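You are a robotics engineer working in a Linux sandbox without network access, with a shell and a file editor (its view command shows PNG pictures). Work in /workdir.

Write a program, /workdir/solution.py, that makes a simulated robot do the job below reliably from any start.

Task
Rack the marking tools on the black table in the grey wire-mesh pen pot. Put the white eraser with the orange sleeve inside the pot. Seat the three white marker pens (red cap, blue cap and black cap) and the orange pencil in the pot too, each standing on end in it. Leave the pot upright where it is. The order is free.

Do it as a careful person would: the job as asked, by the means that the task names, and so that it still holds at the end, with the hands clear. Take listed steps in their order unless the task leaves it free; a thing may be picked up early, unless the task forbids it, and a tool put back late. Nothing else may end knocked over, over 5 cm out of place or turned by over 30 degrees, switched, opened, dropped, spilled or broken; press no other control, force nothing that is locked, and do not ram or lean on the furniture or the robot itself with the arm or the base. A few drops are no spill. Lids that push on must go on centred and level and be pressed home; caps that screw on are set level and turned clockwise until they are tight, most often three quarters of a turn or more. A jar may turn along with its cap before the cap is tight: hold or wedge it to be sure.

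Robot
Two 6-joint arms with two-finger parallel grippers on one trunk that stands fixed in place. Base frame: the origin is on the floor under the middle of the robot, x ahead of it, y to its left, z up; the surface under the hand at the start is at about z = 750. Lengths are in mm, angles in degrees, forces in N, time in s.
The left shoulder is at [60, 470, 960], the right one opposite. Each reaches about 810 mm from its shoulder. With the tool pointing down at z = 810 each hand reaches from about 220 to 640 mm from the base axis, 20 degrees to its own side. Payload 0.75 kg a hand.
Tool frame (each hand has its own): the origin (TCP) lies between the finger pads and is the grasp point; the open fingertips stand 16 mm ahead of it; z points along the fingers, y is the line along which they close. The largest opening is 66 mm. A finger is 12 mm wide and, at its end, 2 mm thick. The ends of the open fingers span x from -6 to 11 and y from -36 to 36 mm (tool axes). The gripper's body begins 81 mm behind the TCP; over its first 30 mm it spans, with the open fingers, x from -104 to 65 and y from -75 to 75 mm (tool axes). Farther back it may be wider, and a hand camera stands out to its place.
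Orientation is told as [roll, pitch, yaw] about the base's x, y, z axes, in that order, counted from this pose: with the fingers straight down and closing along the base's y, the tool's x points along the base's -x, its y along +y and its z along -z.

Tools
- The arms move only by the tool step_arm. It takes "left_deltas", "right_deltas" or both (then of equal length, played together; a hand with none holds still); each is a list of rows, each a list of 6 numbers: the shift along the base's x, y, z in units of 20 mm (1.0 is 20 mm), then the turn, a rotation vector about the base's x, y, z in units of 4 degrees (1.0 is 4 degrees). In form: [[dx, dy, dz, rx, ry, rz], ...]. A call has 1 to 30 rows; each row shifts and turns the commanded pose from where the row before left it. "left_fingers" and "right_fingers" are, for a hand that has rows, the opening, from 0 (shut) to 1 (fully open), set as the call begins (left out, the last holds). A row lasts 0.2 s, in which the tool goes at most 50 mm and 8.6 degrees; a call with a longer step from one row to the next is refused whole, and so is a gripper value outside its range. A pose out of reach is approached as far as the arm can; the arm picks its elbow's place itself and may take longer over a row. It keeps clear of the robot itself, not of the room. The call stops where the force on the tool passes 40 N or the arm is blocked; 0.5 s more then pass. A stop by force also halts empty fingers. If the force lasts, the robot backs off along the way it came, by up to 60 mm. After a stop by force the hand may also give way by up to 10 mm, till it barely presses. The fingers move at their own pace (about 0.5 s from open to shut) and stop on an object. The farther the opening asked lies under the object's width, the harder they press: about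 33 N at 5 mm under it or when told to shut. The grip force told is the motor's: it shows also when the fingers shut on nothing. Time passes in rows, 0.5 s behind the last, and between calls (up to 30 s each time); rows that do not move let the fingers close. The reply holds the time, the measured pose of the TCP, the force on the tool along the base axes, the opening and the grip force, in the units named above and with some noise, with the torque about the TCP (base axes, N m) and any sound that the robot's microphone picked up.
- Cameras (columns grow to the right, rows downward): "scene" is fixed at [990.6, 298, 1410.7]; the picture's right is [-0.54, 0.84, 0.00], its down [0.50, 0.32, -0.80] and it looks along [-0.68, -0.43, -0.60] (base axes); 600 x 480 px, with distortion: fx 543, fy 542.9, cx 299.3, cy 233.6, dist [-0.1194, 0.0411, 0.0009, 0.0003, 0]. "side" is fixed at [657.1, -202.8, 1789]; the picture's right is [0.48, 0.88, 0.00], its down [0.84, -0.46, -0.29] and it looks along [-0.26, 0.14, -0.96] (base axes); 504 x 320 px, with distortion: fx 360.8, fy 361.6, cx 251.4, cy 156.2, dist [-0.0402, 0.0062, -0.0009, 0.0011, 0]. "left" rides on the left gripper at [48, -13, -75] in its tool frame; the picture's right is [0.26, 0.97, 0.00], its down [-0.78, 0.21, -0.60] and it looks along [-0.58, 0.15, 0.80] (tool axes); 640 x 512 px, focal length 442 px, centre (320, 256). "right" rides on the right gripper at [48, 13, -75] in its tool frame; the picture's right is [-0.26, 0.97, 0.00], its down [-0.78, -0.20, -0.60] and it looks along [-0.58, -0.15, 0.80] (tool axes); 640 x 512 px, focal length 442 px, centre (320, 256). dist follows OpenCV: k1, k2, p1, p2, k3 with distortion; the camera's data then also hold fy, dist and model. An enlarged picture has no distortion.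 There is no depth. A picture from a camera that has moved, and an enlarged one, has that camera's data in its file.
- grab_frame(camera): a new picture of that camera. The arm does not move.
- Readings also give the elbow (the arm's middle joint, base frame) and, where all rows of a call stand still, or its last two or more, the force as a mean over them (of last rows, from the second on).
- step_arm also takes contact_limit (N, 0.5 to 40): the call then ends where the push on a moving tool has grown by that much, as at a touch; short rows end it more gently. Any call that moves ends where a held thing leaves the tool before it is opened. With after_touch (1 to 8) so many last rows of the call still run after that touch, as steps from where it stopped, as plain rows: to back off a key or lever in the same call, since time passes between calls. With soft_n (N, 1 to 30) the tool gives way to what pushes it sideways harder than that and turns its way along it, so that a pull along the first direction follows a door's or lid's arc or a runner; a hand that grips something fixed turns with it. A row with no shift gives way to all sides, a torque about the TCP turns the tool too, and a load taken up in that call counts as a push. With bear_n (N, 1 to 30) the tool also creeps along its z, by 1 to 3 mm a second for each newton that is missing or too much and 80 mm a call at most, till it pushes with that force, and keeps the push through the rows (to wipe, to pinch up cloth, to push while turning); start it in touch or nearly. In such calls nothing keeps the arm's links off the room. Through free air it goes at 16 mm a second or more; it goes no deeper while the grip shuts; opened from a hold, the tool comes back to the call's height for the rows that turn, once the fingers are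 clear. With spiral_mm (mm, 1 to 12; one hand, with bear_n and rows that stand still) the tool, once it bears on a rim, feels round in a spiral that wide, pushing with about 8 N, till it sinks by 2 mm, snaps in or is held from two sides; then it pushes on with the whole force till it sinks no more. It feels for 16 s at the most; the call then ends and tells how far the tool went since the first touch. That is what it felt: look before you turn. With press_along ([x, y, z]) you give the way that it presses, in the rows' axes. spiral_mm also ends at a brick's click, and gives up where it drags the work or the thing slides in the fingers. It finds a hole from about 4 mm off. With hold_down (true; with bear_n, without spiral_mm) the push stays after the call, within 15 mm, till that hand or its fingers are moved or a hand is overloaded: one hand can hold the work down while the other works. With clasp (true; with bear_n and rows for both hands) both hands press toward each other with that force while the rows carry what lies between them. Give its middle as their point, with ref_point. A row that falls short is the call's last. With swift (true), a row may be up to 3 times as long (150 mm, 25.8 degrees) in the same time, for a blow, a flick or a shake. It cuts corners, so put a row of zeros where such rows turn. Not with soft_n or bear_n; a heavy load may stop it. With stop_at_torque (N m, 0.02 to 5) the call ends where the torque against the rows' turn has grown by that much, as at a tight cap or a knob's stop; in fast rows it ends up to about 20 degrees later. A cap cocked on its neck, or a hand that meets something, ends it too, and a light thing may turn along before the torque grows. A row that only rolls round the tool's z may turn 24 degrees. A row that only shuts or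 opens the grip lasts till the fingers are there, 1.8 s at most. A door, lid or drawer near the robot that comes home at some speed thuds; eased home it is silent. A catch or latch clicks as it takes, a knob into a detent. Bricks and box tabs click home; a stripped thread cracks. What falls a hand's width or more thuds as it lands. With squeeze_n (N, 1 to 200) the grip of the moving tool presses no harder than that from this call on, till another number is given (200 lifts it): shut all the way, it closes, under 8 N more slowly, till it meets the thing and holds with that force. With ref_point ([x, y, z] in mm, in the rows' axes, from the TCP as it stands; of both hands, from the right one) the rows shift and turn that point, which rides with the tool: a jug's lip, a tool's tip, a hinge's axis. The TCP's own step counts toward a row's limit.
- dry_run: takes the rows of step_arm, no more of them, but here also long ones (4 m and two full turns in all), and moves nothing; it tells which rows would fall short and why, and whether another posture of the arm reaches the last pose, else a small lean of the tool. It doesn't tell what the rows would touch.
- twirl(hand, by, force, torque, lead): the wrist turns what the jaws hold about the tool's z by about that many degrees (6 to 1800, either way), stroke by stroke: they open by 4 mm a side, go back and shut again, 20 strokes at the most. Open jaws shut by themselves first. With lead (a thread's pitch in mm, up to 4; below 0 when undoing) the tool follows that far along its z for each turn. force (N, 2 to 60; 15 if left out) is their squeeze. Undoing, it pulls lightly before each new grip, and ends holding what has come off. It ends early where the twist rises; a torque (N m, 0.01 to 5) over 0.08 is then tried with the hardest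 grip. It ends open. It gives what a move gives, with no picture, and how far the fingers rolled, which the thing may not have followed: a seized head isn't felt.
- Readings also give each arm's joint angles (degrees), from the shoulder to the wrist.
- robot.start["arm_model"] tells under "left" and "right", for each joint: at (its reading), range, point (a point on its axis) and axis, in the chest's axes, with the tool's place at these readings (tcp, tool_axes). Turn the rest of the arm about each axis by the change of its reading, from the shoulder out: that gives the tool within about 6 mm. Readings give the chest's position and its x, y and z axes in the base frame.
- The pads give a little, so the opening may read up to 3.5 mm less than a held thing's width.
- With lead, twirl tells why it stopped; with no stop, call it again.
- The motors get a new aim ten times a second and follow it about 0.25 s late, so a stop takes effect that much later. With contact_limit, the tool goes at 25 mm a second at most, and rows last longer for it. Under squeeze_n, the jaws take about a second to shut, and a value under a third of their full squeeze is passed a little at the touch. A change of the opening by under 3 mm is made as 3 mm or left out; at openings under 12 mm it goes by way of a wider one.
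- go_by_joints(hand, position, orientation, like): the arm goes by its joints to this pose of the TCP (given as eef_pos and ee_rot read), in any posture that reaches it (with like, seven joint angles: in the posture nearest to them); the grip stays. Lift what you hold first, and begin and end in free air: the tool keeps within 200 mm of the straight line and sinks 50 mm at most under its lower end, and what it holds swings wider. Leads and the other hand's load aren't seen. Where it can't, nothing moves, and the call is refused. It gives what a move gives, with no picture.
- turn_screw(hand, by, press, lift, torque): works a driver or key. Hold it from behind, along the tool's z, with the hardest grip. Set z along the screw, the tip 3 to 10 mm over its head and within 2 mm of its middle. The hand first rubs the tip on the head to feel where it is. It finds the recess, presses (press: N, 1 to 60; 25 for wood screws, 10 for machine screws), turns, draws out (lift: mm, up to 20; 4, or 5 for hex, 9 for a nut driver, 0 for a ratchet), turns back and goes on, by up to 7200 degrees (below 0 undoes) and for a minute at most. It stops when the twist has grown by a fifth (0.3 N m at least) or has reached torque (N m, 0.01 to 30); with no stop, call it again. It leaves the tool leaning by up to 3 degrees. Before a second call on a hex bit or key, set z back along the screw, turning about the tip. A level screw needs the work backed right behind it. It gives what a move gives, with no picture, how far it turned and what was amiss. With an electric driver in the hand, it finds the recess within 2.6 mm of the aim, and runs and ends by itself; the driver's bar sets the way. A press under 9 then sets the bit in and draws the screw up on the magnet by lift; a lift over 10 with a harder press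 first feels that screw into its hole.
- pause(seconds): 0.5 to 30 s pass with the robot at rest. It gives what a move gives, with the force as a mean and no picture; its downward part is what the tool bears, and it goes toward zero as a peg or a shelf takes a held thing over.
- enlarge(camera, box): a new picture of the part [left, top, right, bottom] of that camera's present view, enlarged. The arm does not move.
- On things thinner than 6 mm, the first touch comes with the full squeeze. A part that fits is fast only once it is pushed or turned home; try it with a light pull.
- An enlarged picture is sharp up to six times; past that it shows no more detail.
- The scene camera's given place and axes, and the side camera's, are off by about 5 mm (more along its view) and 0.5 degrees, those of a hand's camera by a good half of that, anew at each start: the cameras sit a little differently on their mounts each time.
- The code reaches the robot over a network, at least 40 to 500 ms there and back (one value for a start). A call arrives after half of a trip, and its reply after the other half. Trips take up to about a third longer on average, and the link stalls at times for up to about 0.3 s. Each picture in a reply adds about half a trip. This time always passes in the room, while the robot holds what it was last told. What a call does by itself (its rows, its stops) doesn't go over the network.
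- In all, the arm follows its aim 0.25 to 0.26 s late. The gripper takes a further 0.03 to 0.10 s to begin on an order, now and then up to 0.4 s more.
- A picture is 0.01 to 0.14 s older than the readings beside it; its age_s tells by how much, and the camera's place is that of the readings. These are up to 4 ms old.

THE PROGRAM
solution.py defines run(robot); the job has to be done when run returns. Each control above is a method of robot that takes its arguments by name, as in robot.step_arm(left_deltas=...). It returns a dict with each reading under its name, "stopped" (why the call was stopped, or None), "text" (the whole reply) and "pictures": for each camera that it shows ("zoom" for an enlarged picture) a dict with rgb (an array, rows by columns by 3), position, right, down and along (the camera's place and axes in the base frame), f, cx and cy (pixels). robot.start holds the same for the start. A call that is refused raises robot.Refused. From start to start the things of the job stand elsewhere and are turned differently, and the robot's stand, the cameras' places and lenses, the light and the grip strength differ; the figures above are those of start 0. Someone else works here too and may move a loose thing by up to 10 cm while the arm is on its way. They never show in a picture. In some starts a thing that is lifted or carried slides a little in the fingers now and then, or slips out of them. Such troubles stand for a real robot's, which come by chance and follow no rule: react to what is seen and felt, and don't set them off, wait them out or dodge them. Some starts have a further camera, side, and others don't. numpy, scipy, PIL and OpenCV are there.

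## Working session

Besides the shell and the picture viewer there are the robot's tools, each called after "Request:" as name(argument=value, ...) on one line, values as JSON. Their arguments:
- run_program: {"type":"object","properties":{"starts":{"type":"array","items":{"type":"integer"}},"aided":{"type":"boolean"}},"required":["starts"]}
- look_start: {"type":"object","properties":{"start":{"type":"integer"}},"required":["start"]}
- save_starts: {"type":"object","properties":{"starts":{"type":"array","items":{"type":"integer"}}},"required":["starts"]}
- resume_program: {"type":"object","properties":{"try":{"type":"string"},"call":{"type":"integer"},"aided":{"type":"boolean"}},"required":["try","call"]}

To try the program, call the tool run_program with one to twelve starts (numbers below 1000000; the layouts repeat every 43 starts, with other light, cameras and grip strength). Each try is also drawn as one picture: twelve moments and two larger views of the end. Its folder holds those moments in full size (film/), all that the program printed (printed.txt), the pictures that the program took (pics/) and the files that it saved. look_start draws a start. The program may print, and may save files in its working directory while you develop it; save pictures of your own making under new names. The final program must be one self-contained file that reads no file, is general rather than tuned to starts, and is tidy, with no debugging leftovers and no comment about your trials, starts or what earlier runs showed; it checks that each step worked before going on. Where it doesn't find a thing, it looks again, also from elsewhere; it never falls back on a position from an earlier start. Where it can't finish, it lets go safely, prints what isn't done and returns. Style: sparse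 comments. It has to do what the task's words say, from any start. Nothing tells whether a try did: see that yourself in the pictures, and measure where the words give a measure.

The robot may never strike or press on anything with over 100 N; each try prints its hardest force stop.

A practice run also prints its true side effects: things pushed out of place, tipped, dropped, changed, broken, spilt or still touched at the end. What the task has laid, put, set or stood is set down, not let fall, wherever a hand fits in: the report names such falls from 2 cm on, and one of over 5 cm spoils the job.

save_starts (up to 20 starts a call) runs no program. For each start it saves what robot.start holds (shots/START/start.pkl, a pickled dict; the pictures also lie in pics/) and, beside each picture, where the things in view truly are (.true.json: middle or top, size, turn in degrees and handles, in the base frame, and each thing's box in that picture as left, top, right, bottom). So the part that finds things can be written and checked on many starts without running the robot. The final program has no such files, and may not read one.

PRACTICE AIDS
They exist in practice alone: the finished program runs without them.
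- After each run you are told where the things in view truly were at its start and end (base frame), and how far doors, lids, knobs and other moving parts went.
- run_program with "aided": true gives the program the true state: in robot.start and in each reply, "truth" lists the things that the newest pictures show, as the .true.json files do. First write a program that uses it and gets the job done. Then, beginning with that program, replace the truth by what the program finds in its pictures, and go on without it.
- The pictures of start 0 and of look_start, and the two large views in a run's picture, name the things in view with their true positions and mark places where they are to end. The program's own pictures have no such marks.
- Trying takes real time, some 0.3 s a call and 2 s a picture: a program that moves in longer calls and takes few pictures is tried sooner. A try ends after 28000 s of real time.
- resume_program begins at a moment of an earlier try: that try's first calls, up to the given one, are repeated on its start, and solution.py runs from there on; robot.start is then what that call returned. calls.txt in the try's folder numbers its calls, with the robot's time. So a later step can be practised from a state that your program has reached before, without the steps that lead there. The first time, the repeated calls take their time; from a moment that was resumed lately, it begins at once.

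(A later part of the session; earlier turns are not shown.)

```bash
cd /workdir/dev && cat e_kin.py f_belief.py g_arm.py h_eyes.py
```

```text
# ---------------------------------------------------------------- arm geometry

UPPER, FORE, HAND, BEND = 305.9, 300.0, 199.7, rad(11.25)
SIDE = {"left": 1, "right": -1}
SHOULDER = {hand: vec(60, 470 * side, 960) for hand, side in SIDE.items()}
LEAST = np.radians([-170, -98, 33, -168, 16, -168])
MOST = np.radians([170, 66, 165, 168, 121, 168])
EASY = np.radians([10, 10, 25, 25, 20, 25])


def chain(hand, q):
    """Elbow, wrist and tool pose."""
    waist = rot_z(q[0])
    elbow = SHOULDER[hand] + UPPER * (waist @ rot_y(q[1] + BEND)[:, 2])
    fore = waist @ rot_y(q[1] + q[2])
    wrist = elbow + FORE * fore[:, 2]
    R = fore @ rot_z(q[3]) @ rot_y(q[4]) @ rot_z(q[5])
    return elbow, wrist, Pose(wrist + HAND * R[:, 2], R)


def solve(hand, tool):
    x, y, z = tool.p - HAND * tool.R[:, 2] - SHOULDER[hand]
    d = math.sqrt(x * x + y * y + z * z)
    if not 60 < d < UPPER + FORE:
        return None
    waist, line = math.atan2(y, x), math.atan2(math.hypot(x, y), z)
    above = math.acos((UPPER ** 2 + d * d - FORE ** 2) / (2 * UPPER * d))
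    below = math.acos((FORE ** 2 + d * d - UPPER ** 2) / (2 * FORE * d))
    M = (rot_z(waist) @ rot_y(line + below)).T @ tool.R
    return vec(waist, line - above - BEND, above + below + BEND, math.atan2(M[1, 2], M[0, 2]),
               math.atan2(math.hypot(M[0, 2], M[1, 2]), M[2, 2]), math.atan2(M[2, 1], -M[2, 0]))


def awkwardness(q):
    """Grows near the joints' limits, a stretched elbow and a straight wrist."""
    room = -1 if q is None else np.minimum(q - LEAST, MOST - q)
    return math.inf if np.min(room) < 0 else float((np.maximum(1 - room / EASY, 0) ** 2).sum())


def loads(q):
    """The levers by which gravity bends each joint."""
    sp, cp = math.sin(q[1] + q[2]), math.cos(q[1] + q[2])
    s4, c4, s5, c5 = math.sin(q[3]), math.cos(q[3]), math.sin(q[4]), math.cos(q[4])
    shoulder = 0.95 * math.sin(q[1] + BEND) + 0.7 * sp + 0.4 * (cp * c4 * s5 + sp * c5)
    return vec(0, shoulder, sp, -sp * s4 * s5, cp * s5 + c4 * sp * c5, 0)


def pointing(azimuth, tilt):
    return rot_z(azimuth) @ rot_y(-tilt) @ DOWN


def finger_points(opening):
    z = vec(16, 11, 6, 1, -4, -9, -14, -20, -26, -33, -42, -50, -58)
    x0, x1, y0, y1 = (np.interp(-z, -FINGER[:, 0], FINGER[:, k]) for k in range(1, 5))
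    return np.vstack([np.c_[x, side * (opening / 2 + y), z, 0 * z]
                      for side in (-1, 1) for x in (x0, (x0 + x1) / 2, x1) for y in (y0, y1)])


def finger_balls(opening):
    return np.array([(2, side * (opening / 2 + y), z, r) for side in (-1, 1)
                     for y, z, r in ((2, 10, 7), (6, -4, 12), (13, -24, 19), (17, -48, 27))])


def body_balls(hand):
    rail = [(0, y, -88, 23) for y in np.linspace(-60, 60, 7)]
    return np.array(rail + [(50, -13 * SIDE[hand], -79, 15), (-52, 0, -112, 30), (-80, 0, -112, 32),
                            (0, 0, -125, 40), (0, 0, -160, 42), (0, 0, -200, 50)])


def link_balls(hand, q):
    elbow, wrist, _ = chain(hand, q)
    t = np.linspace(0, 0.86, 7)[:, None]
    return np.c_[elbow + t * (wrist - elbow), np.full(len(t), 40)]


# ---------------------------------------------------------------- what is known

# Joint offsets, base shift, give of the joints under load, and the camera's seat on the hand.
ARM_DOUBT = np.r_[np.radians([0.7, 0.6, 0.6, 2.4, 2.4, 2.4]), 7, 7, 4, np.radians([0, 0.3, 0.3, 0.2, 0.2, 0]),
                  2.2, 2.2, 3.5, np.radians([0.25] * 3)]
ARM_FLEX = np.radians([0, 0, 0, 0.2, 0.15, 0])
ARM_SLACK = spread(0.8, 0.8, 1.0, 0.2, 0.2, 0.15)
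CAMERA_DOUBT = spread(8, 8, 8, 0.7, 0.7, 0.7)


def on_table(name, reach, turn):
    return spread(reach, reach, 0.2, 0.1, 0.1, 0 if name == "pot" else turn)


class Belief:
    """One Gaussian over the errors of arms and cameras and over the poses of the things."""

    def __init__(self):
        sizes = {hand: len(ARM_DOUBT) for hand in HANDS}
        sizes.update(dict.fromkeys([hand + " slack" for hand in HANDS] + ["scene", "side"] + list(SHAPES), 6))
        ends = np.cumsum(list(sizes.values()))
        self.slot = {key: np.arange(end - size, end) for (key, size), end in zip(sizes.items(), ends)}
        self.x, self.P = np.zeros(ends[-1]), np.zeros((ends[-1],) * 2)
        self.base, self.holder, self.q, self.mount = {}, {}, {}, {}
        for hand in HANDS:
            self.reset(hand, np.diag(ARM_DOUBT ** 2))
            self.reset(hand + " slack", ARM_SLACK)
        for camera in ("scene", "side"):
            self.reset(camera, CAMERA_DOUBT)

    def reset(self, key, cov):
        k = self.slot[key]
        self.x[k], self.P[k], self.P[:, k] = 0, 0, 0
        self.P[np.ix_(k, k)] = cov

    def loosen(self, key, cov):
        self.P[np.ix_(self.slot[key], self.slot[key])] += cov

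    def arm_at(self, hand, q):
        keep = math.exp(-norm(q - self.q.get(hand, q)) / rad(40))
        k = self.slot[hand + " slack"]
        self.x[k] *= keep
        self.P[k] *= keep
        self.P[:, k] *= keep
        self.loosen(hand + " slack", (1 - keep ** 2) * ARM_SLACK)
        self.q[hand] = q

    def put(self, name, pose, cov, hand=None):
        """Starts a thing afresh: in the room, or in the tool frame of a hand."""
        self.base[name], self.holder[name] = pose, hand
        self.reset(name, cov)

    def drop(self, name):
        self.base.pop(name, None)
        self.holder.pop(name, None)

    def bend(self, hand, q, x):
        k = x[self.slot[hand]]
        return k[:6] + (ARM_FLEX + k[9:15]) * loads(q)

    def tool(self, hand, x=None, q=None):
        """Where the tool truly is at these joint readings."""
        x, q = self.x if x is None else x, self.q[hand] if q is None else q
        slack = x[self.slot[hand + " slack"]]
        return chain(hand, q + self.bend(hand, q, x))[2].moved(x[self.slot[hand][6:9]] + slack[:3], slack[3:])

    def joints(self, hand, tool):
        """The joint readings at which the tool is truly there."""
        slack = self.x[self.slot[hand + " slack"]]
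        q = solve(hand, tool.moved(-self.x[self.slot[hand][6:9]] - slack[:3], -slack[3:]))
        return None if q is None else q - self.bend(hand, q, self.x)

    def camera(self, view, x=None):
        x = self.x if x is None else x
        error = x[self.slot[view.camera][-6:]]
        if view.camera not in HANDS:
            return view.told.moved(error[:3], error[3:])
        return self.tool(view.camera, x) @ self.mount[view.camera] @ Pose(error[:3], rot_of(error[3:]))

    def own_pose(self, name, x=None):
        d = (self.x if x is None else x)[self.slot[name]]
        return self.base[name].moved(d[:3], d[3:])

    def pose(self, name, x=None):
        hand = self.holder[name]
        return self.tool(hand, x) @ self.own_pose(name, x) if hand else self.own_pose(name, x)

    def balls(self, skip=()):
        return {name: placed(SHAPES[name].balls, self.pose(name)) for name in self.base
                if name != "pot" and name not in skip}

    def apparent(self, view, names):
        """The slots that bear on these things in this view, and their poses in it as those change."""
        carriers = {view.camera} | {self.holder[name] for name in names if self.holder[name]}
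        keys = sorted(carriers) + [hand + " slack" for hand in HANDS if hand in carriers] + list(names)
        k = np.concatenate([self.slot[key] for key in keys])
        k = k[np.diag(self.P)[k] > 0]

        def place(d):
            x = self.x.copy()
            x[k] += d
            back = view.pose @ self.camera(view, x).inv()
            return [back @ self.pose(name, x) for name in names]

        return k, place

    def doubt(self, view, name):
        """The covariance of a thing's pose as this view would show it."""
        k, place = self.apparent(view, [name])
        here = place(np.zeros(len(k)))[0]
        J = np.array([place(1e-4 * e)[0].minus(here) for e in np.eye(len(k))]).T / 1e-4
        return J @ self.P[np.ix_(k, k)] @ J.T

    def learn(self, view, found, limit=40):
        """Takes in the things found in a view, unless that strains what is known beyond the limit."""
        k, place = self.apparent(view, list(found))
        before = self.P[np.ix_(k, k)]
        d, after, strain = fit([(view, name) for name in found], place, before, (3, 4, 2.5), list(found.values()))
        if strain > limit:
            return False
        scale = np.sqrt(np.diag(before))
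        gain = np.linalg.solve(before / np.outer(scale, scale), self.P[k] / scale[:, None]).T / scale
        self.x += gain @ d
        self.P -= gain @ (before - after) @ gain.T
        self.P = (self.P + self.P.T) / 2
        view.pose = self.camera(view)
        return True


# ---------------------------------------------------------------- moving

SAG = np.radians([0, 1.0, 0.35, 0.46, 0.3, 0])
PLAY = np.radians([0.15, 0.95, 0.4, 0.18, 0.2, 0.18])
FULL_OPENING = 66.0
PARKED = {hand: solve(hand, Pose((280, 500 * side, 1080), DOWN)) for hand, side in SIDE.items()}


class Setback(Exception):
    pass


def eased(count):
    t = np.arange(1, count + 1) / count
    return t * t * (3 - 2 * t)


def between(start, goal, lift, t):
    """A way between two postures, on which the shoulder rises by lift."""
    return start + t * t * (3 - 2 * t) * (goal - start) - vec(0, lift * math.sin(math.pi * t), 0, 0, 0, 0)


class Arms:
    """Drives the arms by their joints, allowing for their sag and for the friction that makes them lag."""

    def __init__(self, robot, belief):
        self.robot, self.belief = robot, belief
        self.read, self.opening, self.adrift = {}, {}, set(HANDS)
        self.note(robot.start)
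        self.command = {hand: chain(hand, q - SAG * loads(q))[2] for hand, q in belief.q.items()}
        for hand in HANDS:
            belief.mount[hand] = self.read[hand].inv() @ View(robot.start["pictures"][hand], hand).told

    def note(self, reply):
        for hand in HANDS:
            R = Rotation.from_euler("xyz", reply[hand + "_ee_rot"], degrees=True).as_matrix() @ DOWN
            self.read[hand], self.opening[hand] = Pose(reply[hand + "_eef_pos"], R), reply[hand + "_gripper_width"]
            q = solve(hand, self.read[hand])
            if q is not None:
                self.belief.arm_at(hand, q)

    def jump(self, hand, q):
        """A free move by the robot's own planner, after which the commanded pose is known exactly."""
        tool, side = chain(hand, q)[2], -SIDE[hand]
        like = np.degrees([side * q[0], q[1], 0, q[2], side * q[3], q[4], side * q[5]])
        angles = Rotation.from_matrix(tool.R @ DOWN).as_euler("xyz", degrees=True)
        reply = self.robot.go_by_joints(hand=hand, position=tool.p.tolist(), orientation=angles.tolist(), like=like.tolist())
        self.note(reply)
        self.command[hand] = self.read[hand] if reply["stopped"] else tool
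        if not reply["stopped"]:
            self.adrift.discard(hand)

    def send(self, hand, tools, opening=None):
        """Plays commanded poses; returns why the arm stopped, if it did."""
        rows, last = [], self.command[hand]
        for tool in tools:
            d = tool.minus(last)
            parts = int(max(norm(d[:3]) / 48, norm(d[3:]) / rad(8.4))) + 1
            rows += [(np.r_[d[:3] / 20, np.degrees(d[3:]) / 4] / parts).tolist()] * parts
            last = tool
        fingers = {} if opening is None else {hand + "_fingers": min(opening / FULL_OPENING, 1.0)}
        for first in range(0, len(rows), 30):
            reply = self.robot.step_arm(**{hand + "_deltas": rows[first:first + 30]}, **fingers)
            self.note(reply)
            if reply["stopped"]:
                self.command[hand] = self.read[hand]
                self.adrift.add(hand)
                return reply["stopped"]
        self.command[hand] = last
        return None

    def follow(self, hand, path, opening=None):
        """Takes the joints along these readings."""
        q, aim = self.belief.q[hand], solve(hand, self.command[hand])
        lead = np.zeros(6) if aim is None else aim - q + SAG * loads(q)
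        tools = []
        for goal in path:
            step, q = goal - q, goal
            inside = np.clip(lead, -PLAY, PLAY)
            excess = (lead - inside) * math.exp(-norm(step) / rad(25)) * ((lead - inside) * step > -1e-7)
            lead = np.clip(inside + 15 * step, -PLAY, PLAY) + excess
            tools.append(chain(hand, q - SAG * loads(q) + lead)[2])
        return self.send(hand, tools, opening)

    def swing(self, hand, goal, lift, slowness=1.0, opening=None):
        """Moves through the joints' own space; returns why it stopped, if it did."""
        q = self.belief.q[hand]
        tools = [chain(hand, between(q, goal, lift, t))[2] for t in np.linspace(0, 1, 9)]
        steps = np.array([b.minus(a) for a, b in zip(tools, tools[1:])])
        size = np.maximum(norm(steps[:, :3], axis=1) / 26, norm(steps[:, 3:], axis=1) / rad(5.5)).sum()
        return self.follow(hand, [between(q, goal, lift, t) for t in eased(int(slowness * size) + 3)], opening)

    def line(self, hand, goal, pace=12.0):
        """Moves the tool straight to a true pose; returns why it stopped, if it did."""
        start = self.belief.tool(hand)
        d = goal.minus(start)
        count = int(max(norm(d[:3]), 150 * norm(d[3:])) / pace) + 2
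        path = [self.belief.joints(hand, start.toward(goal, t)) for t in eased(count)]
        if any(q is None for q in path):
            raise Setback(f"the {hand} arm can't go straight there")
        return self.follow(hand, path)

    def go(self, hand, goal, within=4.0, points=((0, 0, 10),), pace=12.0):
        """Moves straight and corrects until these points of the tool frame are near their goals; returns the miss."""
        miss = math.inf
        for attempt in range(5):
            stopped = self.line(hand, goal, pace / (1 + attempt))
            if stopped and "force" not in stopped:
                raise Setback(f"the {hand} arm stopped: {stopped}")
            off = self.belief.tool(hand)(points) - goal(points)
            before, miss = miss, norm(off * (1, 1, 0.6), axis=1).max()
            held_up = off[:, 2].min() > (7 if miss > 0.7 * before else 18)
            if miss < within or held_up and not stopped:
                break
        return miss

    def rest(self, hand):
        self.send(hand, [self.command[hand]] * 4)

    def grip(self, hand, opening):
        self.send(hand, [self.command[hand]] * 4, opening)
        return self.opening[hand]


# ---------------------------------------------------------------- looking

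ENOUGH = {"pot": 0.2, "eraser": 0.5, "pencil": 0.42, "red marker": 0.42, "blue marker": 0.42, "black marker": 0.33}
HELD = spread(3, 0.5, 3, 1, 4, 1)
LOOSE = spread(3, 3, 2, 4, 4, 4)
FLOOR = TABLE + POT.floor
PINCH = vec(2, 0, 10)


def tinted(view, pose):
    """Whether a marker's barrel has a red or a blue cap at either end."""
    for option in (pose, twin("black marker", pose)):
        cap = strip(view, option, 28, 60, vec(-3, 0, 3))
        if cap is not None:
            r, g, b = cap.mean(0)
            if max(r - max(g, b), b - r) > 0.3 * (cap.mean() + 25):
                return True
    return False


def inside(name, pose, pot, margin=0.0):
    balls = placed(SHAPES[name].balls, pose)
    low = balls[balls[:, 2] < TABLE + POT.height]
    return len(low) > 0 and (norm(low[:, :2] - pot[:2], axis=1) + low[:, 3]).max() < POT.inner + margin


def pen_guesses(name, pose, pot):
    """Ways in which a pen may have come to stand in the pot."""
    room, (foot, top) = POT.inner - SHAPES[name].radius, ends(name, pose)
    flips = (1,) if on_end(pose) and inside(name, pose, pot, 6) else (1, -1)
    fine, coarse = (spots[norm(spots, axis=1) < room + 1] for spots in (grid(35, 3.5), grid(32, 8)))
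    rim = [room * bearing(a)[:2] for a in np.radians(np.arange(0, 360, 10))]
    lines = [(a, a) for a in fine] + [((foot - pot)[:2], b) for b in fine] + [(a, b) for a in coarse for b in rim]
    for a, b in lines:
        way = unit(vec(*(b - a), POT.height - POT.floor))
        middle = vec(*(pot[:2] + a), FLOOR + 1) + way * SHAPES[name].length / 2
        for flip in flips:
            yield Pose(middle, rot_of(turn_between(top - foot, way)) @ pose.R @ np.diag([flip, flip, 1]))


def eraser_guesses(pot):
    """Ways in which the eraser may stand, lean or lie in the pot."""
    chance = np.random.default_rng(0)
    for _ in range(4500):
        pitch = chance.choice([0, math.pi / 2, -math.pi / 2, chance.uniform(-1.4, 1.4), chance.uniform(-1.4, 1.4)])
        R = rot_z(chance.uniform(0, 2 * math.pi)) @ rot_y(pitch) @ rot_of((chance.choice([0, 0, math.pi / 2]), 0, 0))
        spot = (POT.inner - 8 - 14 * math.cos(pitch)) * chance.uniform(-1, 1, 2)
        pose = Pose((*(pot[:2] + spot), FLOOR + np.abs(R[2]) @ Eraser.half), R)
        if inside("eraser", pose, pot, -1):
            yield pose


class Eyes:
    def __init__(self, robot, belief, arms):
        self.robot, self.belief, self.arms = robot, belief, arms
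        self.fixed = {camera: View(picture, camera) for camera, picture in robot.start["pictures"].items()
                      if camera in ("scene", "side")}
        self.racked, self.facing = [], {}
        self.ruled_out = {name: [] for name in SHAPES}
        self.bare = self.clear = None

    def view(self, camera, about=None, reach=0):
        """A new picture, if asked enlarged about a point; None where that point is out of the picture."""
        if about is None:
            picture = self.robot.grab_frame(camera=camera)["pictures"][camera]
        else:
            wide = self.fixed[camera]
            wide.pose = self.belief.camera(wide)
            uv, half = wide.pixels(about), max(reach * wide.scale(about), 20)
            if np.any(uv < 0) or np.any(uv > wide.size):
                return None
            box = np.r_[np.maximum(uv - half, 0), np.minimum(uv + half, wide.size - 1)]
            picture = self.robot.enlarge(camera=camera, box=[int(v) for v in box])["pictures"]["zoom"]
        view = View(picture, camera)
        if camera in HANDS:
            tool = view.told @ self.belief.mount[camera].inv()
            self.belief.arm_at(camera, solve(camera, tool))
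            hide_fingers(view, tool, self.arms.opening[camera])
        self.furnish(view)
        return view

    def views(self, hand, about, reach):
        views = [self.view(hand)] + [self.view(camera, about, reach) for camera in self.fixed]
        return [view for view in views if view]

    def furnish(self, *views):
        for view in views:
            view.pose, view.blockers = self.belief.camera(view), self.belief.balls()
            for hand in HANDS:
                if hand != view.camera:
                    gripper = np.vstack([finger_balls(self.arms.opening[hand]), body_balls(hand)])
                    view.blockers[hand] = np.vstack([placed(gripper, self.belief.tool(hand)),
                                                     link_balls(hand, self.belief.q[hand])])

    def plausible(self, view, name, match, pose):
        if match < ENOUGH[name] or name == "black marker" and tinted(view, pose):
            return False
        return name == "pot" or "pot" not in self.belief.base or norm((pose.p - self.belief.pose("pot").p)[:2]) > 40

    def locate(self, view, name, reach=0):
        """The pose in which the view shows a thing, or None; reach widens the search on the table."""
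        expected, cov = self.belief.pose(name), self.belief.doubt(view, name)
        sigma = math.sqrt(np.linalg.eigvalsh(cov[:3, :3])[-1])
        if not reach and Trace(view, name, expected).in_sight() < (0.3 if sigma < 8 else 0.15):
            return None
        fixed_in_place = self.belief.holder[name] or name in self.racked
        options = []
        if sigma < 8 or fixed_in_place or on_end(expected):
            pose = refine([view], name, expected, 2 * cov + spread(1, 1, 0.5, 0.3, 0.3, 0.5), 2 * sigma + 2)
            options.append((Trace(view, name, pose).match(), pose))
        if fixed_in_place or on_end(expected) and options[0][0] > 0.35:
            return options[0][1] if options[0][0] > 0.33 else None
        if not options or options[0][0] < ENOUGH[name] + 0.2:
            doubt = min(math.sqrt(cov[2, 2]), 8)
            options += search(view, [name], expected.p, min(3 * sigma + 12, 90) + reach, doubt, 2)[name]
        options = [(match, pose) for match, pose in options if self.plausible(view, name, match, pose)]
        return max(options, key=lambda entry: entry[0])[1] if options else None

    def turn_about(self, view, name, pose):
        """Weighs up which way round the pencil or the black marker lies, and returns its pose in the view."""
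        known = self.belief.pose(name)
        if pose.R[:, 0] @ known.R[:, 0] < 0:
            pose = twin(name, pose)
        evidence = right_way_round(view, name, pose) * min(view.scale(pose.p), 1.5)
        self.facing[name] = self.facing.get(name, 0) + float(np.clip(evidence, -3, 3))
        if self.facing[name] < 0:
            self.facing[name] *= -1
            self.belief.put(name, twin(name, known), on_table(name, 30, 15))
            pose = twin(name, pose)
        return settle(view, name, pose, 2)[1]

    def has_moved(self, view, name, pose):
        cov = self.belief.doubt(view, name)
        floor = 1.5 + 0.3 * math.sqrt(np.diag(cov)[:3].max())
        k = [0, 1] if name == "pot" else [0, 1, 5]
        miss = pose.minus(self.belief.pose(name))
        strain = miss[k] @ np.linalg.solve((cov + spread(floor, floor, 0, 0, 0, 2))[np.ix_(k, k)], miss[k])
        return strain > 16 or name == "eraser" and norm(miss[3:5]) > 0.7

    def lay(self, name, pose, reach=40):
        if name == "pot" and name in self.belief.base:
            shift = (pose.p - self.belief.pose(name).p) * (1, 1, 0)
            for other in self.racked:
                self.belief.put(other, self.belief.pose(other).moved(shift), LOOSE)
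        self.belief.put(name, resting(name, pose), on_table(name, reach, reach / 2))

    def observe(self, view, names=None, hunt=None):
        """Learns from a view; returns the things that it confirms."""
        belief, found = self.belief, {}
        self.furnish(view)
        for name in names or [name for name in belief.base if name not in self.racked]:
            pose = self.locate(view, name, 120 if name == hunt else 0)
            if pose is None:
                continue
            if not belief.holder[name] and name not in self.racked:
                if name in ("pencil", "black marker"):
                    pose = self.turn_about(view, name, pose)
                if self.has_moved(view, name, pose):
                    self.lay(name, pose)
            found[name] = pose
        if not found or belief.learn(view, found):
            return set(found)
        for left_out in found if len(found) > 1 else ():
            rest = {name: pose for name, pose in found.items() if name != left_out}
            if belief.learn(view, rest, 25):
                return set(rest)
        return set()

    def discover(self, view, names, centre=None, reach=0, doubt=0.0):
        """Searches a view for things whose places aren't known."""
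        found = {}
        for name, options in search(view, names, centre, reach, doubt).items():
            options = [pose for match, pose in options if self.plausible(view, name, match, pose)
                       and all(norm(pose.p - place) > 25 for place in self.ruled_out[name])]
            if options:
                found[name], self.facing[name] = options[0], 0.3
                self.lay(name, options[0])
        if found:
            self.belief.learn(view, found)
        return set(found)

    def strays(self, view):
        """The things counted as racked that this view shows on the table."""
        view.blockers["pot"] = np.vstack([view.blockers[name] for name in self.racked] + [(0, 0, 0, 1)])
        return [name for name, options in search(view, self.racked).items()
                if any(self.plausible(view, name, match - 0.15, pose) for match, pose in options)]

    def map_table(self, view):
        bare, littered = clutter_of(view, [placed(SHAPES[name].balls, self.belief.pose(name)) for name in self.belief.base])
        self.bare, self.clear = Margin(bare), Margin(~littered)

    def confirm(self, hand, name):
        """False if a camera has the thing's place in sight, yet none finds it there."""
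        in_sight = False
        for camera in [hand, *self.fixed]:
            view = self.view(camera, None if camera == hand else self.belief.pose(name).p, 120)
            if view and name in self.observe(view):
                return True
            in_sight |= bool(view) and Trace(view, name, self.belief.pose(name)).in_sight() > 0.4
        return not in_sight

    def check_grip(self, views, name):
        """Finds how a held thing sits in the fingers, however it may have slid; returns all that the views confirm."""
        belief = self.belief
        hand = belief.holder[name]
        tool, grip = belief.tool(hand), belief.own_pose(name)
        guesses = [grip] + [Pose(PINCH, rot_y(a)) @ Pose(-PINCH) @ grip @ Pose((slide, 0, 0))
                            for a in np.radians(np.arange(-44, 45, 2)) for slide in range(-24, 25, 6)]
        guesses = [tool @ guess for guess in guesses if abs(guess.inv()(PINCH)[0]) < SHAPES[name].length / 2 + 4]
        axes = np.kron(np.eye(2), tool.R)
        self.furnish(*views)
        score, pose = pursue(views, name, guesses or [tool @ grip], axes @ (HELD + spread(0, 1, 0, 0, 0, 0)) @ axes.T)
        if score > 0.28:
            belief.put(name, squared(name, tool.inv() @ pose), HELD, hand)
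        return set().union(*(self.observe(view) for view in views))

    def check_racked(self, views, name, thorough):
        """Finds how a thing stands in the pot; False if it isn't seen there."""
        belief = self.belief
        pose, pot = belief.pose(name), belief.pose("pot").p
        others = np.vstack([balls for other, balls in belief.balls([name]).items() if other in self.racked] + [[(0, 0, 0, 1)]])

        def allowed(option):
            own = placed(SHAPES[name].balls, option)
            overlap = (own[:, 3:] + others[:, 3] - cdist(own[:, :3], others[:, :3])).max()
            return inside(name, option, pot, 4) and overlap < 6

        self.furnish(*views)
        score, found = pursue(views, name, [pose], LOOSE, allowed)
        if thorough or score < 0.4:
            guesses = eraser_guesses(pot) if name == "eraser" else pen_guesses(name, pose, pot)
            score, found = pursue(views, name, [pose] + [guess for guess in guesses if allowed(guess)], LOOSE, allowed)
        if score < 0.25:
            return False
        belief.put(name, found, spread(1.5, 1.5, 1.5, 2, 2, 2))
        return True
```

```bash
cd /workdir/dev && cat i_plan.py
```

```text
# ---------------------------------------------------------------- planning

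STAND_FRONT, STAND_TOP = 178, 845
AZIMUTHS = np.radians(np.arange(-165, 181, 15))
SAFE_LOW, SAFE_HIGH = vec(305, -400), vec(590, 300)


class Room:
    """What the hands have to keep clear of."""

    def __init__(self, belief, skip=(), bumps=()):
        self.pot = belief.pose("pot").p if "pot" in belief.base else None
        self.balls = np.vstack([*belief.balls(skip).values(), *bumps, (0, 0, 0, 1.0)])

    def gap(self, balls, table=True):
        (x, y, z), r = balls[:, :3].T, balls[:, 3]
        gaps = [np.maximum(x - STAND_FRONT, z - STAND_TOP), np.maximum(np.hypot(x - 60, np.abs(y) - 470) - 100, z - 1000),
                (cdist(balls[:, :3], self.balls[:, :3]) - self.balls[:, 3]).min(1)]
        if table:
            gaps.append(z - TABLE)
        if self.pot is not None:
            gaps.append(wall_gap(x - self.pot[0], y - self.pot[1], z))
        return float((np.min(gaps, 0) - r).min())

    def veiled(self, eye, points):
        """The share of these points on the table that the eye sees only through the pot."""
        if self.pot is None or not len(points):
            return 0.0
        t = np.linspace(0, POT.height / (eye[2] - TABLE), 12)[:, None, None]
        return (norm((points + t * (eye - points) - self.pot)[..., :2], axis=2) < POT.radius + 5).any(0).mean()

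    def arm_gap(self, hand, q, tool, carried=None):
        balls = [finger_balls(FULL_OPENING), body_balls(hand)] + ([] if carried is None else [carried])
        return self.gap(np.vstack([placed(np.vstack(balls), tool), link_balls(hand, q)]))


def wall_gap(x, y, z):
    across = np.hypot(x, y) - (POT.radius + POT.inner) / 2
    return np.hypot(across, np.maximum(z - TABLE - POT.height + 1.7, 0)) - 1.8


def route(belief, hand, goal, room, carried=None):
    """How far the shoulder has to rise on the way to a posture."""
    start, ts = belief.q[hand], np.linspace(0, 1, 25)
    best = (-math.inf, 0)
    for lift in np.radians([0, 5, 10, 16, 24, 34, 46]):
        path = [between(start, goal, lift, t) for t in ts]
        gaps = np.array([room.arm_gap(hand, q, belief.tool(hand, q=q), carried) for q in path])
        wanted = np.minimum(35, np.minimum(gaps[0] - 4 + 150 * ts, gaps[-1] - 4 + 150 * (1 - ts)))
        best = max(best, (min((gaps - wanted).min(), 0), -lift))
        if best[0] >= 0:
            break
    return -best[1]


def viewpoint(belief, hand, target, azimuth, tilt, distance, rolled=False, watched=()):
    """The posture nearest to the wished one from which the hand's camera sees a target past the fingers."""
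    best, room = (math.inf, None), Room(belief)
    for turn in np.radians([0, 20, -20, 45, -45, 75, -75, 110, -110, 150, -150]):
        for more in np.radians([0, 15, -20, 30, 45]):
            for farther in (0, 50, 110, 190):
                R = pointing(azimuth + turn, tilt + more) @ rot_z(math.pi * rolled)
                ray = vec(48, 0, -75) + (distance + farther) * vec(-0.4, 0, 0.92)
                tool = Pose(target - R @ ray, R)
                q = belief.joints(hand, tool)
                cost = abs(turn) + 1.5 * abs(more) + farther / 120 + awkwardness(q)
                cost += 4 * room.veiled(tool(vec(48, 0, -75)), watched)
                if cost < best[0] and room.arm_gap(hand, q, tool) > 45:
                    best = (cost, q)
    return best[1]


def grip_width(name, grip):
    return 2 * float(SHAPES[name].half @ np.abs(grip.R[1]))


def squared(name, grip):
    """The grip as the closing fingers leave it: centred and flat against the pads."""
    k = 1 + np.argmax(np.abs(grip.R[1, 1:]))
    turn = turn_between(grip.R[:, k] * np.sign(grip.R[1, k]), vec(0, 1, 0))
    return Pose(grip.p * (1, 0, 1), rot_of(turn) @ grip.R)


def foot_of(name, grip):
    """The free end of a held thing and the direction from it to the fingers, in the tool frame."""
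    back = grip.R[:, 0] * -math.copysign(1, grip.p @ grip.R[:, 0])
    return grip.p - back * SHAPES[name].length / 2, back


def slant_of(name, grip):
    back = foot_of(name, grip)[1]
    return math.atan2(back[0], -back[2])


class Grasp:
    """The pose of a thing in the tool frame as the fingers reach it, and where it is to go next."""

    def __init__(self, name, grip, cost, goal, hand=None):
        self.name, self.grip, self.cost, self.goal, self.hand = name, grip, cost, goal, hand
        self.width = grip_width(name, squared(name, grip))
        self.opening = self.width + 16

    def tool(self, pose):
        return pose @ self.grip.inv()


def side_grip(name, pose, end, tilt, inset, rolled=False, lean=0):
    """The tool points along a lying thing, with its fingertips on the table at inset from one end."""
    along = -end * unit(pose.R[:, 0] * (1, 1, 0))
    leaning = rot_of(along * rad(lean))
    R = leaning @ pointing(heading(along), rad(tilt)) @ rot_z(math.pi * rolled)
    tool = Pose(pose.p - along * (SHAPES[name].length / 2 - inset) - R @ vec(-3 if rolled else 8, 0, 16), R)
    lowest = placed(finger_points(2 * SHAPES[name].radius + 16), tool)[:, 2].min()
    return tool.moved(leaning[:, 2] * (TABLE - lowest) / leaning[2, 2]).inv() @ pose


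def top_grip(pose, way, tilt, rolled):
    """The tool takes the standing eraser from above, across its thin side."""
    R = pointing(heading(way * pose.R[:, 1]), rad(tilt)) @ rot_z(math.pi * rolled)
    return Pose(pose.p + (Eraser.half[0] - 9) * UP - R @ vec(2.5, 0, 16), R).inv() @ pose


def onward_grasps(name, pose):
    """Grasps by one end, from which a thing goes into the pot or, if it is the lying eraser, onto its end."""
    if on_end(pose):
        return [Grasp(name, top_grip(pose, way, tilt, rolled), 0.3 * rolled, "pot")
                for way in (1, -1) for tilt in (16, 8, 23, 0, 31, 40) for rolled in (False, True)]
    if name == "eraser":
        return [Grasp(name, side_grip(name, pose, end, tilt, 9), abs(tilt - 42) / 30, "stand")
                for end in (1, -1) for tilt in (42, 48, 35)]
    return [Grasp(name, side_grip(name, pose, end, tilt, 22 if name == "pencil" and end > 0 else 13), abs(tilt - 40) / 60, "pot")
            for end in (1, -1) for tilt in (40, 47, 32, 24)]


def relay_grasps(name, pose):
    """Grasps that serve only to lay a thing down in a handier place."""
    if on_end(pose):
        return [Grasp(name, top_grip(pose, way, tilt, rolled), tilt / 60, "stand")
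                for way in (1, -1) for tilt in (0, 16, 32, 46) for rolled in (False, True)]
    middle = SHAPES[name].length / 2
    return [Grasp(name, side_grip(name, pose, end, tilt, inset, rolled, lean),
                  (lean / 15) ** 2 + 0.3 * rolled + 0.4 * (inset < middle) + abs(tilt - 12) / 80, "lay")
            for end in (1, -1) for tilt in (12, 0, 24, 36, 47) for inset in (middle, 0.3 * middle + 4)
            for rolled in (False, True) for lean in (0, 10, -10, 20, -20)]


class Placing:
    """Where a held thing is set down, and the line along which it comes."""

    def __init__(self, cost=math.inf, pose=None, way=UP, goal="pot"):
        self.cost, self.pose, self.way, self.goal = cost, pose, way, goal

    def tool(self, grip, height=0.0):
        return (self.pose @ grip.inv()).moved(self.way * height / self.way[2])


def free_lines(name, room, later):
    """Feet on the pot's floor and directions along which a pen goes in, with their costs."""
    r, depth = SHAPES[name].radius, POT.height - POT.floor
    near = room.balls[norm(room.balls[:, :2] - room.pot[:2], axis=1) < 70] - (*room.pot[:2], FLOOR, 0)

    def gaps(feet, leans, radius):
        gap = POT.inner - radius - np.maximum(norm(feet, axis=1), norm(feet + leans * depth, axis=1))
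        feet, ways = np.c_[feet, 0 * gap], unit(np.c_[leans, 0 * gap + 1])
        for ball in near:
            gap = np.minimum(gap, norm(np.cross(ball[:3] - feet, ways), axis=1) - ball[3] - radius)
        return gap

    spots = grid(32.5, 2.5)
    upright = gaps(spots, 0 * spots, r)
    spots = spots[(upright > min(upright.max() - 2, -6)) & (norm(spots, axis=1) < POT.inner - r - 0.5)]
    leans = np.array([(0, 0)] + [math.tan(rad(lean)) * bearing(rad(a))[:2] for lean in (4, 8, 12, 16) for a in range(0, 360, 30)])
    cost = np.zeros(len(spots))
    if later:
        others = grid(25, 5)
        others = others[norm(others, axis=1) < 26]
        kept = np.minimum(gaps(others, 0 * others, 9), (cdist(spots, others) - 18) / 3)
        if later > 1:
            kept = np.minimum(np.minimum(kept[:, :, None], kept[:, None]), (cdist(others, others) - 18) / 3).max(2)
        cost = 0.2 * np.maximum(5.5 - kept.max(1), 0) ** 2
    feet, cost, leans = np.repeat(spots, len(leans), 0), np.repeat(cost, len(leans)), np.tile(leans, (len(spots), 1))
    gap, steep, top = gaps(feet, leans, r), norm(leans, axis=1), feet + leans * depth
    ahead = (top * unit(leans)).sum(1)
    topple = np.sqrt(np.maximum(ahead ** 2 + (POT.inner - r) ** 2 - (top ** 2).sum(1), 0)) - ahead
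    if name == "pencil":
        cost += np.where(steep > 0.1, 0.06 * topple + 1 - ahead / (norm(top, axis=1) + 1), 3)
    else:
        cost += np.where(steep > 0.1, 1 + 0.06 * topple, 8 * steep)
    cost += 0.25 * np.maximum(5.5 - gap, 0) ** 2
    if later:
        shoulder = min(SHOULDER.values(), key=lambda s: norm(s - room.pot))
        cost += 0.04 * (25 - feet @ unit(unit((room.pot - shoulder)[:2]) + (0.5, 0)))
    order = np.argsort(cost)
    kinds = np.c_[np.round(feet / 7.5), np.round(top / 12)][order]
    order = order[np.sort(np.unique(kinds, axis=0, return_index=True)[1])][:120]
    return [(cost[k] - cost.min(), vec(*(feet[k] + room.pot[:2]), FLOOR), unit(np.r_[leans[k], 1]))
            for k in order if gap[k] > min(gap.max() - 2, 0.5)]


class Planner:
    """Chooses grasps and placings for one thing, as the room stands now."""

    def __init__(self, eyes, name, bumps):
        self.belief, self.name, self.room = eyes.belief, name, Room(eyes.belief, [name], bumps)
        self.bare, self.clear, self.known = eyes.bare, eyes.clear, {}
        later = sum("marker" in other and other not in eyes.racked and other != name for other in TOOLS)
        self.lines = None if name == "eraser" else free_lines(name, self.room, later)

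    def hand_cost(self, hand, tool, opening, way=UP, rises=(0, 25, 60)):
        """Awkwardness and closeness to other things, in a pose and on the way down to it."""
        tools = [tool.moved(rise * way) for rise in rises]
        joints, cost = [], 0.0
        for raised in tools:
            joints.append(self.belief.joints(hand, raised))
            cost += awkwardness(joints[-1]) * 1.4 / len(rises)
            if cost == math.inf:
                return cost
        fingers = finger_points(opening)
        roomy = 6 if norm((tool.p - self.room.pot)[:2]) < 50 else 12
        for raised, q in zip(tools, joints):
            tips = self.room.gap(placed(fingers, raised), table=False)
            body = self.room.gap(np.vstack([placed(body_balls(hand), raised), link_balls(hand, q)])) if tips > 1.5 else 0
            if body < 6:
                return math.inf
            cost += max(0, 1 - tips / roomy) + max(0, 1 - body / 20)
        low = placed(fingers, tool)
        low = low[low[:, 2] < TABLE + 9]
        return cost + (3 * max(0, 1 - self.clear(low).min() / 8) if len(low) else 0)

    def eraser_into_pot(self, hand, grip):
        """The eraser stays upright while the fingers take it as far down as they fit."""
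        opening = grip_width("eraser", grip) + 5
        foot, back = foot_of("eraser", grip)
        R = pointing(0, slant_of("eraser", grip)) @ rot_z(math.pi)
        R = rot_of(turn_between(R @ back, UP)) @ R
        points = placed(np.vstack([finger_points(opening), placed(Eraser.balls, grip)]), Pose(-R @ foot, R))
        options = []
        for x, y in grid(24, 1.5)[np.abs(grid(24, 1.5)[:, 1]) < 5]:
            for drop in range(0, 28, 3):
                across, z = np.hypot(points[:, 0] + x, points[:, 1] + y), points[:, 2] + FLOOR + drop
                gap = (np.where((across > POT.inner) & (z < TABLE + POT.height), -9, wall_gap(across, 0, z)) - points[:, 3]).min()
                if gap > 1.6:
                    options.append((drop / 4 + 0.25 * max(4 - gap, 0) ** 2 + (20 - abs(x)) / 25, x, y, drop))
        best = Placing()
        for cost, x, y, drop in sorted(options)[:1]:
            slope = np.clip(R[0, 2] / R[2, 2], (-17 - x) / POT.height, (17 - x) / POT.height)
            for azimuth in AZIMUTHS:
                tool = Pose(self.room.pot * (1, 1, 0), rot_z(azimuth)) @ Pose(vec(x, y, FLOOR + drop) - R @ foot, R)
                way = unit(slope * bearing(azimuth) + UP)
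                total = cost + self.hand_cost(hand, tool, opening, way, (0, 15, 135))
                if total < best.cost:
                    best = Placing(total, tool @ grip, way)
        return best

    def pen_into_pot(self, hand, grip):
        foot, back = foot_of(self.name, grip)
        options = []
        for azimuth in AZIMUTHS:
            R = pointing(azimuth, slant_of(self.name, grip)) @ rot_z(math.pi)
            if min(awkwardness(self.belief.joints(hand, Pose(self.room.pot + 60 * UP + x * bearing(azimuth) - R @ foot, R)))
                   for x in (0, -25)) < 3:
                options += [(cost + drop / 6, R, spot + way * drop, way) for cost, spot, way in self.lines for drop in (0, 7, 14)]
        best = Placing()
        for cost, R, spot, way in sorted(options, key=lambda entry: entry[0]):
            if cost > best.cost - 0.1:
                break
            R = rot_of(turn_between(R @ back, way)) @ R
            tool = Pose(spot - R @ foot, R)
            cost += self.hand_cost(hand, tool, grip_width(self.name, grip) + 8, way, (0, 25, 150))
            if cost < best.cost:
                best = Placing(cost, tool @ grip, way)
        return best

    def onto_table(self, hand, grip, goal):
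        """A bare spot from which the thing is easily taken further, lying or standing."""
        name, slant = self.name, slant_of(self.name, grip)
        if goal == "stand":
            R = pointing(0, slant) @ rot_z(math.pi)
        else:
            R = pointing(0, -slant % math.pi - math.pi / 2)
        rest = resting(name, Pose(R=R @ grip.R))
        if name != "eraser":
            rest = Pose(rest.p, rot_of(turn_between(R @ grip.R[:, 0], rest.R[:, 0])) @ R @ grip.R)
        opening = grip_width(name, grip) + 10
        rest = rest.moved(UP * max(0, TABLE - 1 - placed(finger_points(opening), rest @ grip.inv())[:, 2].min()))
        spots = grid(420, 30) + (450, 0)
        spots = spots[((spots > SAFE_LOW) & (spots < SAFE_HIGH)).all(1)]
        options, here = [], self.belief.pose(name).p
        for azimuth in AZIMUTHS:
            balls = placed(SHAPES[name].balls, Pose(R=rot_z(azimuth) @ rest.R))[:, :2] + spots[:, None]
            others = cdist(balls.reshape(-1, 2), self.room.balls[:, :2]).min(1).reshape(len(spots), -1) - 9
            margin = np.min([self.bare(balls), others, norm(balls - self.room.pot[:2], axis=2) - POT.radius - 15,
                             (balls - SAFE_LOW).min(2) + 40, (SAFE_HIGH - balls).min(2) + 40], (0, 2)) - SHAPES[name].radius
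            cost = 2.5 * np.maximum(1 - margin / 45, 0) + norm(spots - here[:2], axis=1) / 400
            options += [(c, azimuth, *spot) for c, spot in zip(cost[margin > 14], spots[margin > 14])]
        best, nexts = Placing(), onward_grasps(name, resting(name, rest))
        least = min(grasp.cost + self.onward_cost(taker, grasp, True) for taker in HANDS for grasp in nexts)
        tried = 0
        for cost, azimuth, x, y in sorted(options):
            if cost + least > best.cost - 0.5 - tried / 100 or least == math.inf:
                break
            pose = Pose((x, y, 0), rot_z(azimuth)) @ rest
            cost += self.hand_cost(hand, pose @ grip.inv(), opening)
            if cost < best.cost:
                tried += 1
                cost += self.best_grasp(resting(name, pose), nexts, HANDS, best.cost - cost, rough=True)[0]
                if cost < best.cost:
                    best = Placing(cost, pose, UP, goal)
        return best

    def placing(self, hand, grip, goal):
        if goal != "pot":
            return self.onto_table(hand, grip, goal)
        return self.eraser_into_pot(hand, grip) if self.name == "eraser" else self.pen_into_pot(hand, grip)

    def onward_cost(self, hand, grasp, rough):
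        grip = squared(self.name, grasp.grip)
        if grasp.goal != "pot" and rough:
            distances = {side: norm(self.room.pot - SHOULDER[side]) for side in HANDS}
            return 1 + min((distances[hand] - min(distances.values())) / 25, 2)
        if grasp.goal != "pot":
            return self.placing(hand, grip, grasp.goal).cost
        key = (hand, *np.round(foot_of(self.name, grip)[0]))
            self.known[key] = self.placing(hand, grip, "pot").cost

    def best_grasp(self, pose, grasps, hands, bound=math.inf, rough=False, tries=8):
        options = [(grasp.cost + self.hand_cost(hand, grasp.tool(pose), grasp.opening), hand, grasp)
                   for hand in hands for grasp in grasps if grasp.cost < bound]
        best = (math.inf, None, None)
        for cost, hand, grasp in sorted(options, key=lambda entry: entry[0]):
            if cost >= min(best[0], bound) or tries <= 0 and best[1]:
                break
            tries -= 1
            cost += self.onward_cost(hand, grasp, rough)
            if cost < best[0]:
                best = (cost, hand, grasp)
        return best

    def grasp(self, hands, failed, relays):
        """The hand and the grasp that bring the thing into the pot most surely, shunning grasps that failed."""
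        pose = self.belief.pose(self.name)
        direct, relay = onward_grasps(self.name, pose), relay_grasps(self.name, pose)
        for grasp in direct + relay:
            tool = grasp.tool(pose)
            grasp.cost += 2 * sum(norm(tool.p - other.p) < 20 and norm(tool.minus(other)[3:]) < 0.5 for other in failed)
        cost, hand, grasp = self.best_grasp(pose, direct, hands, tries=2 if direct[0].goal != "pot" else 8)
        detour = 2.5 + 3 * relays
        if cost > detour + 1:
            other = self.best_grasp(pose, relay, hands, cost - detour, tries=1)
            if other[0] + detour < cost:
                cost, hand, grasp = other
        if hand is None:
            raise Setback(f"there is no way to take the {self.name}")
        self.cost = cost
        return hand, grasp
```

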